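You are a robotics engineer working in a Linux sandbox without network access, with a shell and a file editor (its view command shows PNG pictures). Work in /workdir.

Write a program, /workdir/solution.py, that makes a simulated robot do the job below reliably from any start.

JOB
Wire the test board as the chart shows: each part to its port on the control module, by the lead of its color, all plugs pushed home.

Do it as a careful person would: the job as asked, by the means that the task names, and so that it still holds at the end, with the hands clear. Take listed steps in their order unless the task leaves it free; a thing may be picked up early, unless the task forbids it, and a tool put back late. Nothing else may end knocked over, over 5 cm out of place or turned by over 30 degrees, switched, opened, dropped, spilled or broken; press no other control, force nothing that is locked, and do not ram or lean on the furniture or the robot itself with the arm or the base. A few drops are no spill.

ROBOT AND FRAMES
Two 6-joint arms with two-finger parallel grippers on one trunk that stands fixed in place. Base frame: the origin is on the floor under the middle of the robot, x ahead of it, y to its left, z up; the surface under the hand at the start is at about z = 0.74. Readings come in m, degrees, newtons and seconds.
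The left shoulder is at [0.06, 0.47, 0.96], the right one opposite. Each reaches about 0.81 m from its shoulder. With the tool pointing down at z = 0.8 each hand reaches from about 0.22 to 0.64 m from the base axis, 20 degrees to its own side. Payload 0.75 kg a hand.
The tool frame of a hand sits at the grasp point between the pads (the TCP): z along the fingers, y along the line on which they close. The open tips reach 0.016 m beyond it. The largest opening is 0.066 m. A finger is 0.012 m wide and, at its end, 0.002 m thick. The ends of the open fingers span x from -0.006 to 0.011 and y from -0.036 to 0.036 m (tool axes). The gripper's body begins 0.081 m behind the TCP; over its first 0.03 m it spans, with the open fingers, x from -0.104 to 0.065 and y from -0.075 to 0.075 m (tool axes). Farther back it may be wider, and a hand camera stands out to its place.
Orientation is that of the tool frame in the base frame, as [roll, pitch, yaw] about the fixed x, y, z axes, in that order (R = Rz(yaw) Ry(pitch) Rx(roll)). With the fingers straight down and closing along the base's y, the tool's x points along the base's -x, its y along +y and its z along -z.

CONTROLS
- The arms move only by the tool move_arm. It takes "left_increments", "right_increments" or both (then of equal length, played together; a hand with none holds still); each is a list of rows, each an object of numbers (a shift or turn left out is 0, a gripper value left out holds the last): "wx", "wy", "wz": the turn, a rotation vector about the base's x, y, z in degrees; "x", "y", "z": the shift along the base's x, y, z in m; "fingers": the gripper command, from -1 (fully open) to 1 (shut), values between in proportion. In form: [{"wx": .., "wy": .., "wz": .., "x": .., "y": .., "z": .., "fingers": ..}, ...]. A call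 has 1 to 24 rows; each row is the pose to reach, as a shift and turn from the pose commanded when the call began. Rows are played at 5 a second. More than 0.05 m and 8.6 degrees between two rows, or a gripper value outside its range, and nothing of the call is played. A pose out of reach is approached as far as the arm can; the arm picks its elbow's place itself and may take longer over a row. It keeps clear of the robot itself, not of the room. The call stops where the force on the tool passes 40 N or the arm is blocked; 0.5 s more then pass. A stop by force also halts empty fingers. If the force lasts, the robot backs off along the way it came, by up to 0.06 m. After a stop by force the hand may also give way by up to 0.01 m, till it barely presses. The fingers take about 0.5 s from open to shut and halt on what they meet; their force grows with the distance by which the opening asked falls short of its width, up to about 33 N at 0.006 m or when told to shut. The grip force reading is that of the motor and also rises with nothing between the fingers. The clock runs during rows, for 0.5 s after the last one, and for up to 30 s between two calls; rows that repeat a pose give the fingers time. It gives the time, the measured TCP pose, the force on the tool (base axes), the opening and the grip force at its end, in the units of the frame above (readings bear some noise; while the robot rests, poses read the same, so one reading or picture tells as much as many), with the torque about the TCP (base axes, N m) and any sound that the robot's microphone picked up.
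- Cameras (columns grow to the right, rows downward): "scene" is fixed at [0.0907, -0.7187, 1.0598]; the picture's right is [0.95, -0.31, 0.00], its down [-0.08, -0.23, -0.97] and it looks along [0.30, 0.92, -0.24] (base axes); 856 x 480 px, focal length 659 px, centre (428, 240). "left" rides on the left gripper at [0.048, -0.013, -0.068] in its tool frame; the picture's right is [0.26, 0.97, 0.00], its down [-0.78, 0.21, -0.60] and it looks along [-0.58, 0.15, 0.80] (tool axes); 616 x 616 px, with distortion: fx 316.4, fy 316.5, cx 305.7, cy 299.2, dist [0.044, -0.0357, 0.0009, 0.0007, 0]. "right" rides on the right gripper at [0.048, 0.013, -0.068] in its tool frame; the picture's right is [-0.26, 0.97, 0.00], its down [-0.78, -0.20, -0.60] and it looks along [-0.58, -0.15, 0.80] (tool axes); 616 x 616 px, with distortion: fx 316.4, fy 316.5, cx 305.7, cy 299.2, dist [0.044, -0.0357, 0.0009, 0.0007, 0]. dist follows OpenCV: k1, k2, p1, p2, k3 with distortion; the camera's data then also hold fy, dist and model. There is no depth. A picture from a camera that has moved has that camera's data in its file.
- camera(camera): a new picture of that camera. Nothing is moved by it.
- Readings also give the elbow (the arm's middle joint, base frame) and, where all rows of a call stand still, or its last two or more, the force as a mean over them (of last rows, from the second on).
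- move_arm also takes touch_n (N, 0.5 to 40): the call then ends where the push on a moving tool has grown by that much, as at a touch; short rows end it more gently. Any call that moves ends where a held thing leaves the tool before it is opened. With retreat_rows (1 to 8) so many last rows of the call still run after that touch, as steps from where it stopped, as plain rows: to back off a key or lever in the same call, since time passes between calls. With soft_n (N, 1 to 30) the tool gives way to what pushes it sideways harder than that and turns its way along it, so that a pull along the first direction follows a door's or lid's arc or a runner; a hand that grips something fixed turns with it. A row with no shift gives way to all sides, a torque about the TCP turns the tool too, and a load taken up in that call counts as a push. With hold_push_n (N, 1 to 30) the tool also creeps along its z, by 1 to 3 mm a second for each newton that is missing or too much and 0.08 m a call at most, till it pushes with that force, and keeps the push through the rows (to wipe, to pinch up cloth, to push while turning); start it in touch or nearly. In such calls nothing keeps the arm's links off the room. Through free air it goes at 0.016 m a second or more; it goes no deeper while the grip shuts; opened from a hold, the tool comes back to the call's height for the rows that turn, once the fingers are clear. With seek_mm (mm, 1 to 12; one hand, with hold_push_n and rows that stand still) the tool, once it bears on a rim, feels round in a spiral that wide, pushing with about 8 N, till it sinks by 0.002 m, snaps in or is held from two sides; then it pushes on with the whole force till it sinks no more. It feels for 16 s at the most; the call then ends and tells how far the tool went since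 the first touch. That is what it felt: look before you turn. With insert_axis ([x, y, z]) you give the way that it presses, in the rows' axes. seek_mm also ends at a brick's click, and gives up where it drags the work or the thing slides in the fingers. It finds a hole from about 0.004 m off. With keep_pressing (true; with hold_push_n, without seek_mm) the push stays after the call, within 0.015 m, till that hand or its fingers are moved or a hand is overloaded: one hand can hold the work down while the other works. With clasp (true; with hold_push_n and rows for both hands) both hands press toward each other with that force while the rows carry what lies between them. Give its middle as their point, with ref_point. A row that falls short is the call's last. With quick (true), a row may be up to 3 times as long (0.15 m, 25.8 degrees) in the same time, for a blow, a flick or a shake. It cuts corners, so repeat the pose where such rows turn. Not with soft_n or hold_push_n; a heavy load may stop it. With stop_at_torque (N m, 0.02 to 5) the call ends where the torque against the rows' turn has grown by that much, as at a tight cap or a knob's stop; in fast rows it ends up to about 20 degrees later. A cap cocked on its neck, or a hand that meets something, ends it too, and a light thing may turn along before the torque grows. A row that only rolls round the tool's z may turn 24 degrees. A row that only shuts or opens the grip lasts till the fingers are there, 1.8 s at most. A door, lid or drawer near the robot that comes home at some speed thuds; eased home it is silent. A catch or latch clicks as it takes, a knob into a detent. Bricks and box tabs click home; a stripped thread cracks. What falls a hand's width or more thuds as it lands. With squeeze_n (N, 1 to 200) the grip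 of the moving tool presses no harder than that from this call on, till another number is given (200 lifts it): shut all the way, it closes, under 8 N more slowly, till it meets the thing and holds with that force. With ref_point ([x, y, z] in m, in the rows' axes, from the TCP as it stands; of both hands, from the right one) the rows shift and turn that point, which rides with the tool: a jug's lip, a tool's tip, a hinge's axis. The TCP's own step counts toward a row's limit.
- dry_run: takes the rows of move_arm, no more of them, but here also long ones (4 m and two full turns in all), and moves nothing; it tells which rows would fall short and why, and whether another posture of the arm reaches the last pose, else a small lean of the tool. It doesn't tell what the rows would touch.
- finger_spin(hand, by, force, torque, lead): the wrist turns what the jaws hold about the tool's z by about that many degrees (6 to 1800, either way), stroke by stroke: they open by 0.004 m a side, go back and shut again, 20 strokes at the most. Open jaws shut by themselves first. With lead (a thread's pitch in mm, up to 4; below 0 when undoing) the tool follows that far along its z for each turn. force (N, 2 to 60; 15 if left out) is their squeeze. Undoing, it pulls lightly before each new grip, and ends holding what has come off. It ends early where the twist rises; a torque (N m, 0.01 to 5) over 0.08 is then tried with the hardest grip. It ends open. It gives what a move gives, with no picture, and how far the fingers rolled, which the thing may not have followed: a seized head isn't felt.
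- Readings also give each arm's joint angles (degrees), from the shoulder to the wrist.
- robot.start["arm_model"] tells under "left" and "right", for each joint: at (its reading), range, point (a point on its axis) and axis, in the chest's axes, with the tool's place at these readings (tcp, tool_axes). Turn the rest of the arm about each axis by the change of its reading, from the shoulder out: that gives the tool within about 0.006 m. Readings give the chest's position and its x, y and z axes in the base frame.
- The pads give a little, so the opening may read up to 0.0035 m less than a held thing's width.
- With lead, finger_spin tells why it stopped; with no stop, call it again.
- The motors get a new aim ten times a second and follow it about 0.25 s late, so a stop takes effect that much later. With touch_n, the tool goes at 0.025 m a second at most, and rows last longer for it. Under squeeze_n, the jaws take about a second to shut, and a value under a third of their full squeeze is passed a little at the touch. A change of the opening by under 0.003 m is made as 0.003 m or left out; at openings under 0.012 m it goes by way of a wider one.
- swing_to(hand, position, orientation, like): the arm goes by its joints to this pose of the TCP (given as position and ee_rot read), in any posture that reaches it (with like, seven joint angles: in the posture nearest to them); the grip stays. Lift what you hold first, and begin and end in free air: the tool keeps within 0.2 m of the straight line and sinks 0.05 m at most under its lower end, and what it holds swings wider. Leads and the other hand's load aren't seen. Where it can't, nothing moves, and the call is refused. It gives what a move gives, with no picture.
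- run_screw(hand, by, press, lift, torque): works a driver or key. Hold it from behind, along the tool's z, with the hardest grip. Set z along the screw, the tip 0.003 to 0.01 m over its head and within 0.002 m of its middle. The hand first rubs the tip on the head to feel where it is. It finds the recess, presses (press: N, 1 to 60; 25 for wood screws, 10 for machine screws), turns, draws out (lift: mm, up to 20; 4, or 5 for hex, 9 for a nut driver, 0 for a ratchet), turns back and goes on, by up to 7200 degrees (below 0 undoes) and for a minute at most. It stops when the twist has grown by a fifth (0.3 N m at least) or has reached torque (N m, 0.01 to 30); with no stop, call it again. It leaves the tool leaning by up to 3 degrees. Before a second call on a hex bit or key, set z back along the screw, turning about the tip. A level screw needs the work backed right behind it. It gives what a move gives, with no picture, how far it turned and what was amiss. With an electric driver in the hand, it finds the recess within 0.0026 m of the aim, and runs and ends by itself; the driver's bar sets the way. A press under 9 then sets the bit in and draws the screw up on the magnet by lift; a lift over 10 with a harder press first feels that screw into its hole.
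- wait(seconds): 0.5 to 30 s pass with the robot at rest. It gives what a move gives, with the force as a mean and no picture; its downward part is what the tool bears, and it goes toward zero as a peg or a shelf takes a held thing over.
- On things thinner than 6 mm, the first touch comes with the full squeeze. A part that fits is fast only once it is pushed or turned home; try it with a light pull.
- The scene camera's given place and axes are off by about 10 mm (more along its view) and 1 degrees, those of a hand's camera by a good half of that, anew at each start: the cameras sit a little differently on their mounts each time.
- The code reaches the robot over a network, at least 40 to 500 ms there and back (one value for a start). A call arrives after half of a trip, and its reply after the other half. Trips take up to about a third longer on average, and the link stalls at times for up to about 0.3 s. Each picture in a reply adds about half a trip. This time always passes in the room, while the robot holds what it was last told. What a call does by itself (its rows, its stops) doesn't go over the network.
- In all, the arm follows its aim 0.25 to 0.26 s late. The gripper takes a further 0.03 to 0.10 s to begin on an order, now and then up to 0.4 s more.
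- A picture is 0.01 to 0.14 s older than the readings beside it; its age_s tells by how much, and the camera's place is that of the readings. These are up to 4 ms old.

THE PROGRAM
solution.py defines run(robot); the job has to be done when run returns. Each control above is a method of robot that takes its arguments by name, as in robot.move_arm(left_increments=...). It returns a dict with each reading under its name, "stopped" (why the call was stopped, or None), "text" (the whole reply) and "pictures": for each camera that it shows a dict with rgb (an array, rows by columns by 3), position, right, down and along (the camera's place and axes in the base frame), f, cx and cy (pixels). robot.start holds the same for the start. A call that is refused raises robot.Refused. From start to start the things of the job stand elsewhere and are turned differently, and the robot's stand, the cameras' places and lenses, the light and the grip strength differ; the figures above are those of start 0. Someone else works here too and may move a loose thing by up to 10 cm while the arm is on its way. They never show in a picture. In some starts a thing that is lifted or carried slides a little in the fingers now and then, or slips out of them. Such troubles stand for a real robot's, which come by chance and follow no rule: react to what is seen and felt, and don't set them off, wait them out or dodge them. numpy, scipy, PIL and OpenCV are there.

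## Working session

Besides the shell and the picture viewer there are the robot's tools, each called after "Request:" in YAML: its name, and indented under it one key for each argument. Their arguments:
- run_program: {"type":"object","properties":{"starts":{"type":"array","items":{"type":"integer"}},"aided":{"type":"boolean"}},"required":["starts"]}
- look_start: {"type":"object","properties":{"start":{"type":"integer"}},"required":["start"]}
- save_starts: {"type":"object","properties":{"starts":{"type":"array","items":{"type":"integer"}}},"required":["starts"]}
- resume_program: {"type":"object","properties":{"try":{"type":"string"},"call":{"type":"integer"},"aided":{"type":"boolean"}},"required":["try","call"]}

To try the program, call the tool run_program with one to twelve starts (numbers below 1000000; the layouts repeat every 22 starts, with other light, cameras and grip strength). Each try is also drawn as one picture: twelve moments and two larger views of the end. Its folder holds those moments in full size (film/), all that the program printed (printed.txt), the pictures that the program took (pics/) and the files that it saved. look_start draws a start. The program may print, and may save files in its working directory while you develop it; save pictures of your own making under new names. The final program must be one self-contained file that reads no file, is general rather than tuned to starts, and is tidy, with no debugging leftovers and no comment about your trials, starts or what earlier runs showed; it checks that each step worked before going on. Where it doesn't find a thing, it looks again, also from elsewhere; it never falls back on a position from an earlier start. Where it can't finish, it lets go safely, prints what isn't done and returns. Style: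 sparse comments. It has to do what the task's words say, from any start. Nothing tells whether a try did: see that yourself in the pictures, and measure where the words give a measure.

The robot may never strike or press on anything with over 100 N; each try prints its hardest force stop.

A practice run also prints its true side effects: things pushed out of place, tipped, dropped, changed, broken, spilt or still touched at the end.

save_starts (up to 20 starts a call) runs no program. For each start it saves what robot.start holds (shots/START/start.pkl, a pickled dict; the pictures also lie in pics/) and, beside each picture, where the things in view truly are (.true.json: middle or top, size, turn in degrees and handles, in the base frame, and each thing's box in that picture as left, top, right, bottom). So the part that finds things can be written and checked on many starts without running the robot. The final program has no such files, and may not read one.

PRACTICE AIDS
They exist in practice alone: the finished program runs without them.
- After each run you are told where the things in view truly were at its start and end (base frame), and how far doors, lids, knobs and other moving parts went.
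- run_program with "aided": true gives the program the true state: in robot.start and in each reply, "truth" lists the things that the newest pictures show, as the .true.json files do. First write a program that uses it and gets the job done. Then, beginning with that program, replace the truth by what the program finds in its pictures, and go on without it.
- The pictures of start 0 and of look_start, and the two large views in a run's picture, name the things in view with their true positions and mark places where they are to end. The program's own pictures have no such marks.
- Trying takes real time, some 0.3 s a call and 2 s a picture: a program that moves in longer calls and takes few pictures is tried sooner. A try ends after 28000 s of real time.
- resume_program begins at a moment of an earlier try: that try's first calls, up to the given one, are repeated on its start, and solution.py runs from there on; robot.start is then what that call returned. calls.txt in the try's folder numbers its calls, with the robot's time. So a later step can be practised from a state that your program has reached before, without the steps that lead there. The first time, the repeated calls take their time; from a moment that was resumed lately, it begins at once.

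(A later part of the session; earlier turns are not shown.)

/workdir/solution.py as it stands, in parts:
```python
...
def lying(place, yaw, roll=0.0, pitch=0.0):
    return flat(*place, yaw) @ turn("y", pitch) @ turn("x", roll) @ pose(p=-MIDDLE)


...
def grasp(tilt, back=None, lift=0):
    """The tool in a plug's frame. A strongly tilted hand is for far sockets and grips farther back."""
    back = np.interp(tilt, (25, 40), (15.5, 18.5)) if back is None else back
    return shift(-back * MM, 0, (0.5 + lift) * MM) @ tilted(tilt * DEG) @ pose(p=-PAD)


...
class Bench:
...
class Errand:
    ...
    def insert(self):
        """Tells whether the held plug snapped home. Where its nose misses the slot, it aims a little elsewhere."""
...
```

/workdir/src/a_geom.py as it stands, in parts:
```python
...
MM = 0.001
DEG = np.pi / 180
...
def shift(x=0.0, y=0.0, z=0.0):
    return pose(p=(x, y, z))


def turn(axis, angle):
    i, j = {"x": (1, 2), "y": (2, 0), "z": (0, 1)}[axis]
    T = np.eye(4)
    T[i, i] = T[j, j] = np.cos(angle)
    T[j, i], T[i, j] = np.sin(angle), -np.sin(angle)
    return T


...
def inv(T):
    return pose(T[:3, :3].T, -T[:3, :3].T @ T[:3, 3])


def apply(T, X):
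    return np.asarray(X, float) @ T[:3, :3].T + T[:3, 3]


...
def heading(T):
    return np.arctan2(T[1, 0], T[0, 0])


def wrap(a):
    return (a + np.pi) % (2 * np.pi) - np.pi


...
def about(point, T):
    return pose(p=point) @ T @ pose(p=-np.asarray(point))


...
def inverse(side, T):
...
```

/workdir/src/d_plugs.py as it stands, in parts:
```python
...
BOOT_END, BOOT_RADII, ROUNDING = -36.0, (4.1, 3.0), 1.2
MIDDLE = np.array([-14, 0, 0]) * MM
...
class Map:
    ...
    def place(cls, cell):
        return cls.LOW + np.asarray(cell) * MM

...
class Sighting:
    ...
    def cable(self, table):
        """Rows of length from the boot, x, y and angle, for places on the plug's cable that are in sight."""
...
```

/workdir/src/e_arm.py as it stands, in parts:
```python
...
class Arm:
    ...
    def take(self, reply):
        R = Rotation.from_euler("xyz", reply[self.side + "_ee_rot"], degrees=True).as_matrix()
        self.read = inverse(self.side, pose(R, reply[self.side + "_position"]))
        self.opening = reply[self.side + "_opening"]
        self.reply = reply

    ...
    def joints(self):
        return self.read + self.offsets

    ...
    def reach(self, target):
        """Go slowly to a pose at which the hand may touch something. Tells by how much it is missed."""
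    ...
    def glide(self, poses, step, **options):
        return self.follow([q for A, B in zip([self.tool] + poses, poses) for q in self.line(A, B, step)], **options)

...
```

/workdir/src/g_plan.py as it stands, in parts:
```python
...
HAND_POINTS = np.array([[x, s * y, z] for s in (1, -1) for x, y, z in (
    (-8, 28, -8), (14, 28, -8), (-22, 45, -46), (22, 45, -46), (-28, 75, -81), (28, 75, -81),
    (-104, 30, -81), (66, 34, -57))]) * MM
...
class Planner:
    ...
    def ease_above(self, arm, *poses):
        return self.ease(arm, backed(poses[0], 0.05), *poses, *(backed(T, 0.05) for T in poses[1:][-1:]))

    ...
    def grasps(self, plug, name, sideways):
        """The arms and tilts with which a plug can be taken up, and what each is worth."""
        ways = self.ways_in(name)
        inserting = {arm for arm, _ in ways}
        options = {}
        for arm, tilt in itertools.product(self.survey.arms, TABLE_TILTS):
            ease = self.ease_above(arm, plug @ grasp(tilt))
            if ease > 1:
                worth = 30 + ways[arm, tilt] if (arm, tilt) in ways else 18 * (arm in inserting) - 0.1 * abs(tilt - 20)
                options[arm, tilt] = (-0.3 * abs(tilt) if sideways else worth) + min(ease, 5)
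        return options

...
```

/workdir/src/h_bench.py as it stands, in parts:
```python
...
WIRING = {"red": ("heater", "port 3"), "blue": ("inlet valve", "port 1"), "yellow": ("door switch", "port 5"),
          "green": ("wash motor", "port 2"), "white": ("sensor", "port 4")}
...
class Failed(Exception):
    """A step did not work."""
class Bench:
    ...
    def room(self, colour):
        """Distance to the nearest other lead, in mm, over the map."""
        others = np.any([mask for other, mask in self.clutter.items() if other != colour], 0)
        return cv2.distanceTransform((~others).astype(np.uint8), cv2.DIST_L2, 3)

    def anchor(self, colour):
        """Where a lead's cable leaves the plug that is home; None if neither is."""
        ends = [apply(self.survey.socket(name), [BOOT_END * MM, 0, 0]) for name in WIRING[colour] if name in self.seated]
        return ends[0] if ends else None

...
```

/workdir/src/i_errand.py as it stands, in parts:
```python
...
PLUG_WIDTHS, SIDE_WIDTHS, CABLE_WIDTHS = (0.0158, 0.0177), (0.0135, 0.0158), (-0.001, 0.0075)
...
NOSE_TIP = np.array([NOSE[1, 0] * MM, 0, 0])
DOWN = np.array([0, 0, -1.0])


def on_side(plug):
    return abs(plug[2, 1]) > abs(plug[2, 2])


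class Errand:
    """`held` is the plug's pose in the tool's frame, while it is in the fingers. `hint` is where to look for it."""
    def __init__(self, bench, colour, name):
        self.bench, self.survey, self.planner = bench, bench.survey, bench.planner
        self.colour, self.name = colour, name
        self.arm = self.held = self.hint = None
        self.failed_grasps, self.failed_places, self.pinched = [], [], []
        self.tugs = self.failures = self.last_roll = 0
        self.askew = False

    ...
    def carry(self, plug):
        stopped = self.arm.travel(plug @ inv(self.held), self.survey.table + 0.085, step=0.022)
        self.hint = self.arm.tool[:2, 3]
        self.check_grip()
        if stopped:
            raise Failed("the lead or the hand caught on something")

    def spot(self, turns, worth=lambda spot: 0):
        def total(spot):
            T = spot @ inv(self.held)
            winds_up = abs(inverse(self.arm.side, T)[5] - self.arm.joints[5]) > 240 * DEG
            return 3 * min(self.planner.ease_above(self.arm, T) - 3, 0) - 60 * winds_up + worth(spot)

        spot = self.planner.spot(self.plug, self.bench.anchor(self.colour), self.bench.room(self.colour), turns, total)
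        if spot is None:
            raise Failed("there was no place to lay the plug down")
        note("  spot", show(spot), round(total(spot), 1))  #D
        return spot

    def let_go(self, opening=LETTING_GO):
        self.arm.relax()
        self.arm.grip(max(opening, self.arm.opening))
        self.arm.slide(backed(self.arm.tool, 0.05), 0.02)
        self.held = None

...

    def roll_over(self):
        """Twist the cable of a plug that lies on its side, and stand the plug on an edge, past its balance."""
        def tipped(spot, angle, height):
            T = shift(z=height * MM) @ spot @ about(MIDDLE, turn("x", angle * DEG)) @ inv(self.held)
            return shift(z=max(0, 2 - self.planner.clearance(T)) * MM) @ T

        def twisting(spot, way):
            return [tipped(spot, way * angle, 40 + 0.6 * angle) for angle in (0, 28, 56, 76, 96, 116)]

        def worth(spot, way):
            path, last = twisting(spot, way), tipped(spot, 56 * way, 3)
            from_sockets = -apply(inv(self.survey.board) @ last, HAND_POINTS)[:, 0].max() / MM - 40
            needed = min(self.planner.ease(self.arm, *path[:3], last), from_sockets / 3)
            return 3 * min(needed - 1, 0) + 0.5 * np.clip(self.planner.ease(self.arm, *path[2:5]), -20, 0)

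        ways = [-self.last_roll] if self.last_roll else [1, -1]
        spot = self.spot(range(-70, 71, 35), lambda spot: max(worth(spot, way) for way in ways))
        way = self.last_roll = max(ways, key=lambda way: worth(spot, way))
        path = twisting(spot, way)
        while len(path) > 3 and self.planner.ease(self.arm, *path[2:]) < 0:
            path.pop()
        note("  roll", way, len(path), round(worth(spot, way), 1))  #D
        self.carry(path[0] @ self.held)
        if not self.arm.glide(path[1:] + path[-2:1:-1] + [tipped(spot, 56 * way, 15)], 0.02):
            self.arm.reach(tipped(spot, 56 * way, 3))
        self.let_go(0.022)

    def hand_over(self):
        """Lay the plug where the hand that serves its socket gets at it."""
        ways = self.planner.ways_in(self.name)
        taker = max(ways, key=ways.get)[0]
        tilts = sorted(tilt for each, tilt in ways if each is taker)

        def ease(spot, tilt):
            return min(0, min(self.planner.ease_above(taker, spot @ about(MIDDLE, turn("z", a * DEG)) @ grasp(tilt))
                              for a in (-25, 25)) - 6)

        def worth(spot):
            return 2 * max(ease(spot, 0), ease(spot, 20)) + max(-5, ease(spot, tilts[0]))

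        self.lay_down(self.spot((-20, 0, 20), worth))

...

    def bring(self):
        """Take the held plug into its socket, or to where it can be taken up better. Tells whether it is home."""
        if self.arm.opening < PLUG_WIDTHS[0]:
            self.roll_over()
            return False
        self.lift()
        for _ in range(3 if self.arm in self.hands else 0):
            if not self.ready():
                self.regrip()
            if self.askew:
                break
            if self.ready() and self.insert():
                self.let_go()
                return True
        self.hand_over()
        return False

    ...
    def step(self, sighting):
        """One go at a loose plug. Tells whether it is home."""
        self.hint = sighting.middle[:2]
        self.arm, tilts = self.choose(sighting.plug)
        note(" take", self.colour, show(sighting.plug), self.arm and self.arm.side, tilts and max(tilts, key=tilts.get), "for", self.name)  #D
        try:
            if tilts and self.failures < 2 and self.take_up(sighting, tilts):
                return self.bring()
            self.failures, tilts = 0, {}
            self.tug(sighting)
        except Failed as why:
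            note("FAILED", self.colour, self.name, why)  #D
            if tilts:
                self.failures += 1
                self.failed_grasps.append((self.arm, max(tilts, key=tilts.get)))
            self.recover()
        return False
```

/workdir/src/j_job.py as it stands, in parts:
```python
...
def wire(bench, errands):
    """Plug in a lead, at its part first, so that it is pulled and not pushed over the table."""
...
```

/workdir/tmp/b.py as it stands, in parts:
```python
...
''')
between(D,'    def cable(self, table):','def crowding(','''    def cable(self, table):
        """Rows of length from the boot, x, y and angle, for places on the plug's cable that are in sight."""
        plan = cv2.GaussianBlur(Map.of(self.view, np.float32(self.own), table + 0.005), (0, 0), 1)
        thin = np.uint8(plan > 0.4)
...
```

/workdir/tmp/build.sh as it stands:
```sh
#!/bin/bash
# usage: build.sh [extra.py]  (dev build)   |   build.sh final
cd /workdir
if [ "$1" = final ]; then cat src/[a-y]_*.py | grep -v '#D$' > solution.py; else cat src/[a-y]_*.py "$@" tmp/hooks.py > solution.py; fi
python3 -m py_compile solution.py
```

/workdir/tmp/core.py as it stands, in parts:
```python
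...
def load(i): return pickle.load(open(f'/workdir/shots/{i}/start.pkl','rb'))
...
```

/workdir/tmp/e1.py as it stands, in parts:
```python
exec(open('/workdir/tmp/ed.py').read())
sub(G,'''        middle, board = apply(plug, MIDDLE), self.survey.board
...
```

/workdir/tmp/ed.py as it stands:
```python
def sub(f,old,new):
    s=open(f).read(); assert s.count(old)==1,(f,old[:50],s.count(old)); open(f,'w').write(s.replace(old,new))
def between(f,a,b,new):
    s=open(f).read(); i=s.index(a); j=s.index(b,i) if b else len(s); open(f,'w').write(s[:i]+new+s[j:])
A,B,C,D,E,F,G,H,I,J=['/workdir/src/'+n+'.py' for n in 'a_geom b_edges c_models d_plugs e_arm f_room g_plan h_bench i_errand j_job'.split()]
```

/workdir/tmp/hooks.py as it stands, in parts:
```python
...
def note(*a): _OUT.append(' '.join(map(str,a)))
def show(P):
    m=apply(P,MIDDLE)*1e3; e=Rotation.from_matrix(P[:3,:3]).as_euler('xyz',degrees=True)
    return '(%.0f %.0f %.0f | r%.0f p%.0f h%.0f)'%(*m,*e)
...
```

View /workdir/tmp/v.png

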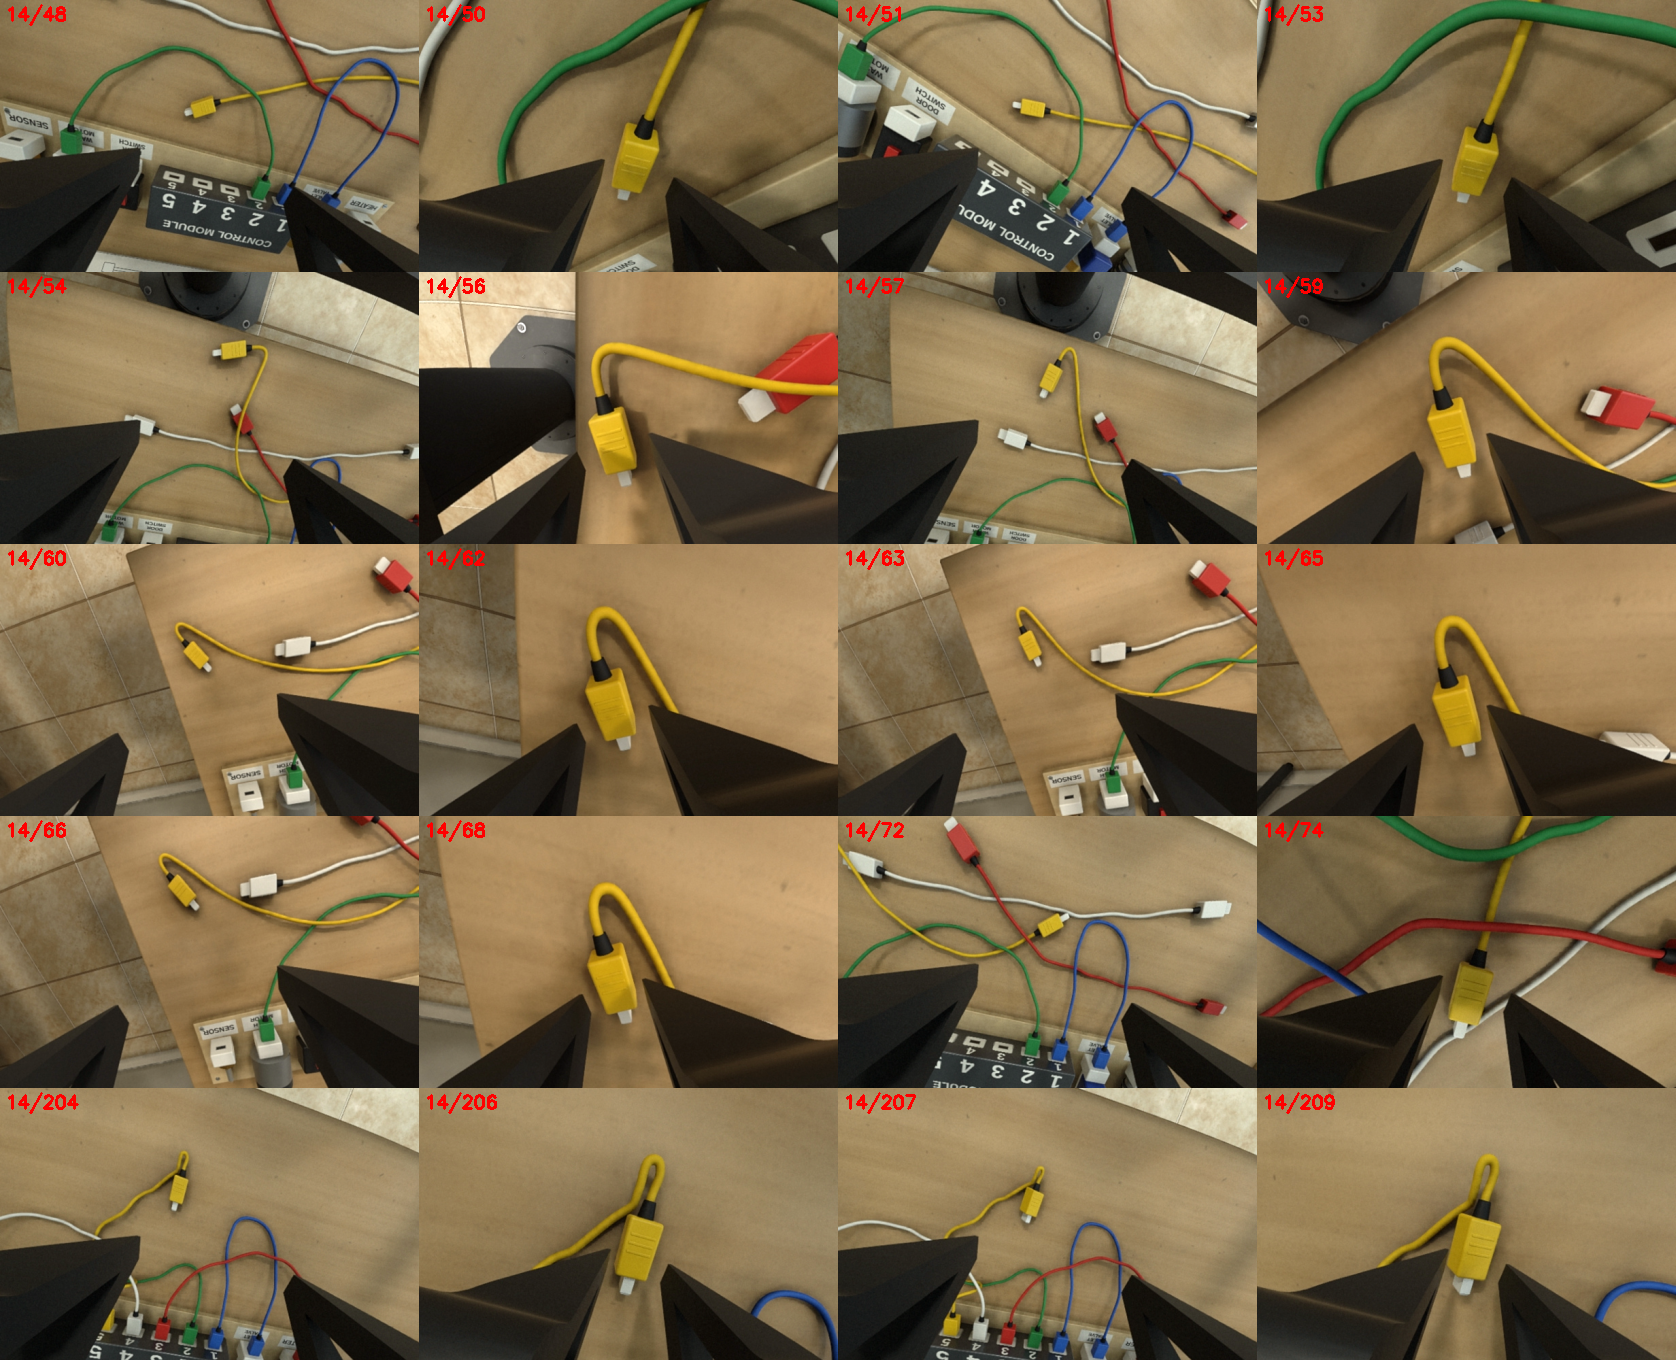

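```bash
cd /workdir
cat > tmp/e2.py <<'E'
exec(open('/workdir/tmp/ed.py').read())
sub(D,'''

def crowding(''','''
    def bend(self, table):
        """The angle from the way that the cable comes to the way that the plug points."""
        rows = [row for row in self.cable(table) if 0.05 < row[0] < 0.16]
        if not rows:
            return 0.0
        x, y = apply(self.plug, [BOOT_END * MM, 0, 0])[:2] - rows[-1][1:3]
        return wrap(heading(self.plug) - np.arctan2(y, x))


def crowding(''')
between(I,'    def spot(self, turns','    def let_go','''    def spot(self, turns, worth=lambda spot: 0, plug=None):
        def total(spot):
            T = spot @ inv(self.held)
            winds_up = abs(inverse(self.arm.side, T)[5] - self.arm.joints[5]) > 240 * DEG
            return 3 * min(self.planner.ease_above(self.arm, T) - 3, 0) - 60 * winds_up + worth(spot)

        plug = self.plug if plug is None else plug
        spot = self.planner.spot(plug, self.bench.anchor(self.colour), self.bench.room(self.colour), turns, total)
        if spot is None:
            raise Failed("there was no place to lay the plug down")
        note("  spot", show(spot), round(total(spot), 1))  #D
        return spot

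''')
between(I,'    def roll_over(','    def hand_over','''    def roll_over(self, bend):
        """A plug that lies on its side springs back from a mere twist, but stays flat once its cable is bent flatwise."""
        def path(spot, way):
            poses = []
            for yaw, pitch, roll, height, clear in ROLLING[VARIANT[0]]:
                turned = turn("z", way * yaw * DEG) @ turn("y", pitch * DEG) @ turn("x", way * roll * DEG)
                T = shift(z=height * MM) @ spot @ about(MIDDLE, turned) @ inv(self.held)
                poses.append(shift(z=max(0, clear * MM - apply(T, HAND_POINTS)[:, 2].min() + self.survey.table)) @ T)
            return poses

        def worth(spot, way):
            poses = path(spot, way)
            from_sockets = -max(apply(inv(self.survey.board) @ T, HAND_POINTS)[:, 0].max() for T in poses[-2:]) / MM - 40
            ease = min(self.planner.ease(self.arm, *poses), from_sockets / 3)
            return 3 * min(ease - 1, 0) + 3 * (np.cos(heading(spot) + way * np.pi / 2) - 1)

        straight = self.plug @ about(MIDDLE, turn("z", -bend))
        spot = self.spot((-30, 0, 30), lambda spot: max(worth(spot, 1), worth(spot, -1)), straight)
        way = max((1, -1), key=lambda way: worth(spot, way))
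        poses = path(spot, way)
        note("  roll", VARIANT[0], way, "bend", round(bend / DEG), round(worth(spot, way), 1), "anchored", self.bench.anchor(self.colour) is not None)  #D
        self.carry(poses[0] @ self.held)
        if not self.arm.glide(poses[1:-1], 0.02):
            self.arm.reach(poses[-1])
        self.let_go(0.022)

''')
sub(I,'''DOWN = np.array([0, 0, -1.0])
''','''DOWN = np.array([0, 0, -1.0])
VARIANT = [0]
ROLLING = [((0, 0, 0, 40, 10), (0, 35, 0, 40, 10), (0, 70, 0, 40, 10), (62, 53, 68, 35, 10), (95, 20, 72, 25, 10), (100, 0, 60, 15, 10), (100, 0, 56, 3, 2)),
           ((0, 0, 0, 40, 10), (0, 0, 38, 40, 10), (0, 0, 76, 40, 10), (50, 0, 76, 35, 10), (100, 0, 76, 25, 10), (100, 0, 60, 15, 10), (100, 0, 56, 3, 2)),
           ((0, 0, 0, 40, 10), (0, 35, 0, 40, 10), (0, 70, 0, 40, 10), (62, 53, 68, 35, 10), (95, 20, 72, 25, 10), (135, 0, 72, 25, 10), (120, 0, 60, 15, 10), (120, 0, 56, 3, 2))]
''')
sub(I,'''    def bring(self):''','''    def bring(self, sighting):''')
sub(I,'''            self.roll_over()
''','''            self.roll_over(sighting.bend(self.survey.table))
''')
sub(I,"return self.bring()","return self.bring(sighting)")
sub(I,"self.tugs = self.failures = self.last_roll = 0","self.tugs = self.failures = 0")
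sub(G,"(-0.3 * abs(tilt) if sideways","(-0.3 * abs(tilt - 15) if sideways")
E
python3 tmp/e2.py
python3 - <<'E'
import numpy as np
from scipy.spatial.transform import Rotation as R
for c,b in ((20,72),(35,75),(55,80),(70,88),(76,95)):
    M=R.from_euler('x',c,degrees=True)*R.from_euler('y',b,degrees=True); print(c,b,M.as_euler('ZYX',degrees=True).round())
E
cat > tmp/fliptest.py <<'E'

_bring=Errand.bring
_count=[0]
def bring(self,sighting):
    self.flips=getattr(self,'flips',0)
    side=self.arm.opening<PLUG_WIDTHS[0]
    if side or self.flips<1:
        if not side: self.flips+=1
        _count[0]+=1; VARIANT[0]=(_count[0]+int(self.survey.state[13]*1e4))%3 if not side or _count[0]%2 else (VARIANT[0]+1)%3
        self.roll_over(sighting.bend(self.survey.table)); return False
    return _bring(self,sighting)
Errand.bring=bring
def work(bench):
    order = sorted(WIRING, key=lambda colour: -np.mean([place[0] for place in bench.last_seen[colour]] or [0]))
    errands = {name: Errand(bench, colour, name) for colour in order for name in WIRING[colour]}
    for colour in order[:3]:
        wire(bench, [errands[name] for name in WIRING[colour]])
E
cat > tmp/ro.py <<'E'
import sys,re,glob,collections
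T=collections.Counter()
for d in sys.argv[1:]:
  if d=='-q': continue
  for f in sorted(glob.glob(f'/workdir/runs/{d}*/trace.txt')):
    L=[l.strip() for l in open(f)]; n=pic=0; take=grip=spot=place=None
    for i,s in enumerate(L):
        m=re.match(r'\[call (\d+)(?: pic (\d+))?',s)
        if m: n=m[1]; pic=m[2] or pic
        if s.startswith('take'): take=s[5:s.index(' for')]
        if s.startswith('grip'): grip=float(s[5:])
        if s.startswith('spot'): spot=s[5:]
        if s.startswith('roll '):
            nxt=next((x for x in L[i:] if x.startswith('take')),'')
            j=next((k for k in range(i,len(L)) if L[k].startswith('grip') and float(L[k][5:])>0.012),None)
            g=float(L[j][5:]) if j else 0
            mid=L[i:j]; ev=''.join('T'*x.startswith('tug')+'S'*('stopped' in x)+'R'*('out of reach' in x) for x in mid)
            ok=(g>0.0158)!=(grip>0.0158)
            p=s.split()
            if g and 'T' not in ev: T[p[1],'flat' if grip>0.0158 else 'side',p[-1],ok]+=1
            if '-q' not in sys.argv: print(f.split('/')[-2][9:],'p%s'%pic,take[0],take[take.find('('):].replace(' | ',' '),'F' if grip>.0158 else 'S','sp',re.sub(r' \d+ \| r-?0 p-?0','',spot),'v'+s[5:-9].replace('anchored','').replace('anch',''),p[-1][0],'->',nxt[nxt.find('|')+2:nxt.find(')')],g,'OK' if ok else '--',ev)
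for k in sorted({k[:3] for k in T}): print(k,T[k+(True,)],'/',T[k+(True,)]+T[k+(False,)])
E
tmp/build.sh tmp/fliptest.py
```

```text
20 72 [46. 63. 50.]
35 75 [65. 52. 70.]
55 80 [78. 34. 83.]
70 88 [88. 20. 89.]
76 95 [95. 14. 91.]
```

```bash
cd /workdir; cat > tmp/mock.py <<'E'
import sys,pickle,time; sys.path.insert(0,'/workdir')
import numpy as np, solution as S
from solution import *
class R:
    start=pickle.load(open('/workdir/shots/0/start.pkl','rb')); Refused=Exception
def bench(bx=0.55,by=0.12):
    b=Bench(R()); b.survey.state[12:14]=bx,by; return b
def holding(b,side,x,y,h,tilt=15,colour='yellow',name='port 5'):
    e=Errand(b,colour,name); e.arm=b.arms[side]; P=lying([x,y,0.748],h*DEG); g=grasp(tilt,None,4)
    e.arm.read=inverse(side,P@g); e.held=inv(g); return e
E
cat > tmp/m1.py <<'E'
from mock import *
for v in range(3):
  S.VARIANT[0]=v
  for bx in (0.5,0.55):
    for side,x,y,h,bend in (('left',.3,.1,-90,0),('left',.4,.3,90,0),('left',.33,.15,20,120),('right',.35,-.1,-90,0),('right',.4,-.05,90,0),('left',.3,.2,170,0),('left',.4,.2,0,0)):
        b=bench(bx); e=holding(b,side,x,y,h); e.carry=lambda p:None; e.arm.glide=lambda *a:True; e.let_go=lambda *a:None
        t=time.time(); S._OUT.clear(); e.roll_over(bend*DEG); print(v,bx,side,x,y,h,bend,'|',' '.join(S._OUT)[:-15],round(time.time()-t,1))
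E
cd tmp; python3 m1.py
```

```text
0 0.5 left 0.3 0.1 -90 0 |   spot (375 175 748 | r0 p0 h-120) -0.4   roll 0 1 bend 0 -0.4 3.1
0 0.5 left 0.4 0.3 90 0 |   spot (345 310 748 | r0 p0 h90) 0.0   roll 0 -1 bend 0 0.0 0.6
0 0.5 left 0.33 0.15 20 120 |   spot (375 145 748 | r0 p0 h-130) -0.7   roll 0 1 bend 120 -0.7 1.2
0 0.5 right 0.35 -0.1 -90 0 |   spot (315 -95 748 | r0 p0 h-60) -0.4   roll 0 1 bend 0 -0.4 0.8
0 0.5 right 0.4 -0.05 90 0 |   spot (375 -170 748 | r0 p0 h120) -2.6   roll 0 -1 bend 0 -2.6 4.3
0 0.5 left 0.3 0.2 170 0 |   spot (390 85 748 | r0 p0 h-160) -2.0   roll 0 1 bend 0 -2.0 2.1
0 0.5 left 0.4 0.2 0 0 |   spot (315 295 748 | r0 p0 h30) -1.5   roll 0 -1 bend 0 -1.5 1.4
0 0.55 left 0.3 0.1 -90 0 |   spot (395 190 748 | r0 p0 h-120) -0.4   roll 0 1 bend 0 -0.4 2.7
0 0.55 left 0.4 0.3 90 0 |   spot (395 295 748 | r0 p0 h90) 0.0   roll 0 -1 bend 0 0.0 0.1
0 0.55 left 0.33 0.15 20 120 |   spot (380 145 748 | r0 p0 h-130) -0.7   roll 0 1 bend 120 -0.7 0.8
0 0.55 right 0.35 -0.1 -90 0 |   spot (350 -95 748 | r0 p0 h-60) -0.4   roll 0 1 bend 0 -0.4 0.2
0 0.55 right 0.4 -0.05 90 0 |   spot (380 -170 748 | r0 p0 h120) -3.6   roll 0 -1 bend 0 -3.6 5.4
0 0.55 left 0.3 0.2 170 0 |   spot (380 85 748 | r0 p0 h-160) -2.0   roll 0 1 bend 0 -2.0 2.4
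0 0.55 left 0.4 0.2 0 0 |   spot (365 235 748 | r0 p0 h30) -1.5   roll 0 -1 bend 0 -1.5 1.0
1 0.5 left 0.3 0.1 -90 0 |   spot (285 340 748 | r0 p0 h-120) -5.6   roll 1 -1 bend 0 -5.6 5.1
1 0.5 left 0.4 0.3 90 0 |   spot (330 295 748 | r0 p0 h120) -5.6   roll 1 1 bend 0 -5.6 2.0
1 0.5 left 0.33 0.15 20 120 |   spot (315 385 748 | r0 p0 h-130) -5.3   roll 1 -1 bend 120 -5.3 4.2
1 0.5 right 0.35 -0.1 -90 0 |   spot (285 -170 748 | r0 p0 h-90) -39.3   roll 1 -1 bend 0 -39.3 2.9
1 0.5 right 0.4 -0.05 90 0 |   spot (360 -170 748 | r0 p0 h90) -59.2   roll 1 -1 bend 0 -59.2 4.0
1 0.5 left 0.3 0.2 170 0 |   spot (375 415 748 | r0 p0 h-160) -4.0   roll 1 -1 bend 0 -4.0 5.9
1 0.5 left 0.4 0.2 0 0 |   spot (315 295 748 | r0 p0 h0) -3.0   roll 1 -1 bend 0 -3.0 3.7
1 0.55 left 0.3 0.1 -90 0 |   spot (365 370 748 | r0 p0 h-60) -0.4   roll 1 1 bend 0 -0.4 5.7
1 0.55 left 0.4 0.3 90 0 |   spot (335 295 748 | r0 p0 h120) -5.6   roll 1 1 bend 0 -5.6 3.2
1 0.55 left 0.33 0.15 20 120 |   spot (320 385 748 | r0 p0 h-130) -5.3   roll 1 -1 bend 120 -5.3 10.5
1 0.55 right 0.35 -0.1 -90 0 |   spot (290 -170 748 | r0 p0 h-90) -42.1   roll 1 -1 bend 0 -42.1 4.7
1 0.55 right 0.4 -0.05 90 0 |   spot (350 -170 748 | r0 p0 h90) -56.2   roll 1 -1 bend 0 -56.2 4.2
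1 0.55 left 0.3 0.2 170 0 |   spot (380 430 748 | r0 p0 h-160) -4.0   roll 1 -1 bend 0 -4.0 4.7
1 0.55 left 0.4 0.2 0 0 |   spot (365 385 748 | r0 p0 h30) -1.5   roll 1 -1 bend 0 -1.5 5.6
2 0.5 left 0.3 0.1 -90 0 |   spot (300 355 748 | r0 p0 h-60) -0.4   roll 2 1 bend 0 -0.4 8.5
2 0.5 left 0.4 0.3 90 0 |   spot (315 310 748 | r0 p0 h90) 0.0   roll 2 -1 bend 0 0.0 1.9
2 0.5 left 0.33 0.15 20 120 |   spot (375 190 748 | r0 p0 h-130) -5.3   roll 2 -1 bend 120 -5.3 6.2
2 0.5 right 0.35 -0.1 -90 0 |   spot (300 -110 748 | r0 p0 h-60) -0.4   roll 2 1 bend 0 -0.4 2.0
2 0.5 right 0.4 -0.05 90 0 |   spot (360 -170 748 | r0 p0 h120) -25.0   roll 2 1 bend 0 -25.0 7.5
2 0.5 left 0.3 0.2 170 0 |   spot (390 280 748 | r0 p0 h-160) -2.0   roll 2 1 bend 0 -2.0 5.6
2 0.5 left 0.4 0.2 0 0 |   spot (315 295 748 | r0 p0 h30) -1.5   roll 2 -1 bend 0 -1.5 3.8
2 0.55 left 0.3 0.1 -90 0 |   spot (395 310 748 | r0 p0 h-120) -0.4   roll 2 1 bend 0 -0.4 10.9
2 0.55 left 0.4 0.3 90 0 |   spot (365 310 748 | r0 p0 h90) 0.0   roll 2 -1 bend 0 0.0 0.6
2 0.55 left 0.33 0.15 20 120 |   spot (380 190 748 | r0 p0 h-130) -5.3   roll 2 -1 bend 120 -5.3 7.9
2 0.55 right 0.35 -0.1 -90 0 |   spot (320 -140 748 | r0 p0 h-60) -0.4   roll 2 1 bend 0 -0.4 1.7
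2 0.55 right 0.4 -0.05 90 0 |   spot (365 -170 748 | r0 p0 h120) -26.8   roll 2 1 bend 0 -26.8 9.4
2 0.55 left 0.3 0.2 170 0 |   spot (380 280 748 | r0 p0 h-160) -2.0   roll 2 1 bend 0 -2.0 4.8
2 0.55 left 0.4 0.2 0 0 |   spot (320 295 748 | r0 p0 h30) -1.5   roll 2 -1 bend 0 -1.5 5.2
```

```bash
cd /workdir; cat > tmp/e3.py <<'E'
exec(open('/workdir/tmp/ed.py').read())
sub(I,"((0, 0, 0, 40, 10), (0, 0, 38, 40, 10), (0, 0, 76, 40, 10), (50, 0, 76, 35, 10), (100, 0, 76, 25, 10), (100, 0, 60, 15, 10), (100, 0, 56, 3, 2)),",
"((0, 0, 0, 40, 10), (0, 35, 0, 80, 10), (0, 70, 0, 110, 10), (62, 53, 68, 90, 10), (88, 30, 82, 50, 10), (88, 32, 80, 20, 10), (88, 34, 80, 12, 2)),")
E
python3 tmp/e3.py; tmp/build.sh tmp/fliptest.py; cd tmp; python3 m1.py | grep '^1'
```

```text
1 0.5 left 0.3 0.1 -90 0 |   spot (405 190 748 | r0 p0 h-120) -0.4   roll 1 1 bend 0 -0.4 2.9
1 0.5 left 0.4 0.3 90 0 |   spot (360 310 748 | r0 p0 h90) 0.0   roll 1 -1 bend 0 0.0 0.4
1 0.5 left 0.33 0.15 20 120 |   spot (375 145 748 | r0 p0 h-130) -0.7   roll 1 1 bend 120 -0.7 1.2
1 0.5 right 0.35 -0.1 -90 0 |   spot (360 -170 748 | r0 p0 h-90) 0.0   roll 1 1 bend 0 0.0 0.6
1 0.5 right 0.4 -0.05 90 0 |   spot (375 -170 748 | r0 p0 h120) -3.0   roll 1 -1 bend 0 -3.0 4.1
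1 0.5 left 0.3 0.2 170 0 |   spot (375 265 748 | r0 p0 h170) -2.5   roll 1 -1 bend 0 -2.5 2.0
1 0.5 left 0.4 0.2 0 0 |   spot (300 295 748 | r0 p0 h30) -1.5   roll 1 -1 bend 0 -1.5 2.6
1 0.55 left 0.3 0.1 -90 0 |   spot (395 190 748 | r0 p0 h-120) -0.4   roll 1 1 bend 0 -0.4 4.0
1 0.55 left 0.4 0.3 90 0 |   spot (395 295 748 | r0 p0 h90) 0.0   roll 1 -1 bend 0 0.0 0.1
1 0.55 left 0.33 0.15 20 120 |   spot (380 145 748 | r0 p0 h-130) -0.7   roll 1 1 bend 120 -0.7 1.1
1 0.55 right 0.35 -0.1 -90 0 |   spot (350 -95 748 | r0 p0 h-60) -0.4   roll 1 1 bend 0 -0.4 0.2
1 0.55 right 0.4 -0.05 90 0 |   spot (380 -170 748 | r0 p0 h120) -3.8   roll 1 -1 bend 0 -3.8 5.1
1 0.55 left 0.3 0.2 170 0 |   spot (380 265 748 | r0 p0 h170) -2.5   roll 1 -1 bend 0 -2.5 2.2
1 0.55 left 0.4 0.2 0 0 |   spot (350 250 748 | r0 p0 h30) -1.5   roll 1 -1 bend 0 -1.5 1.5
```

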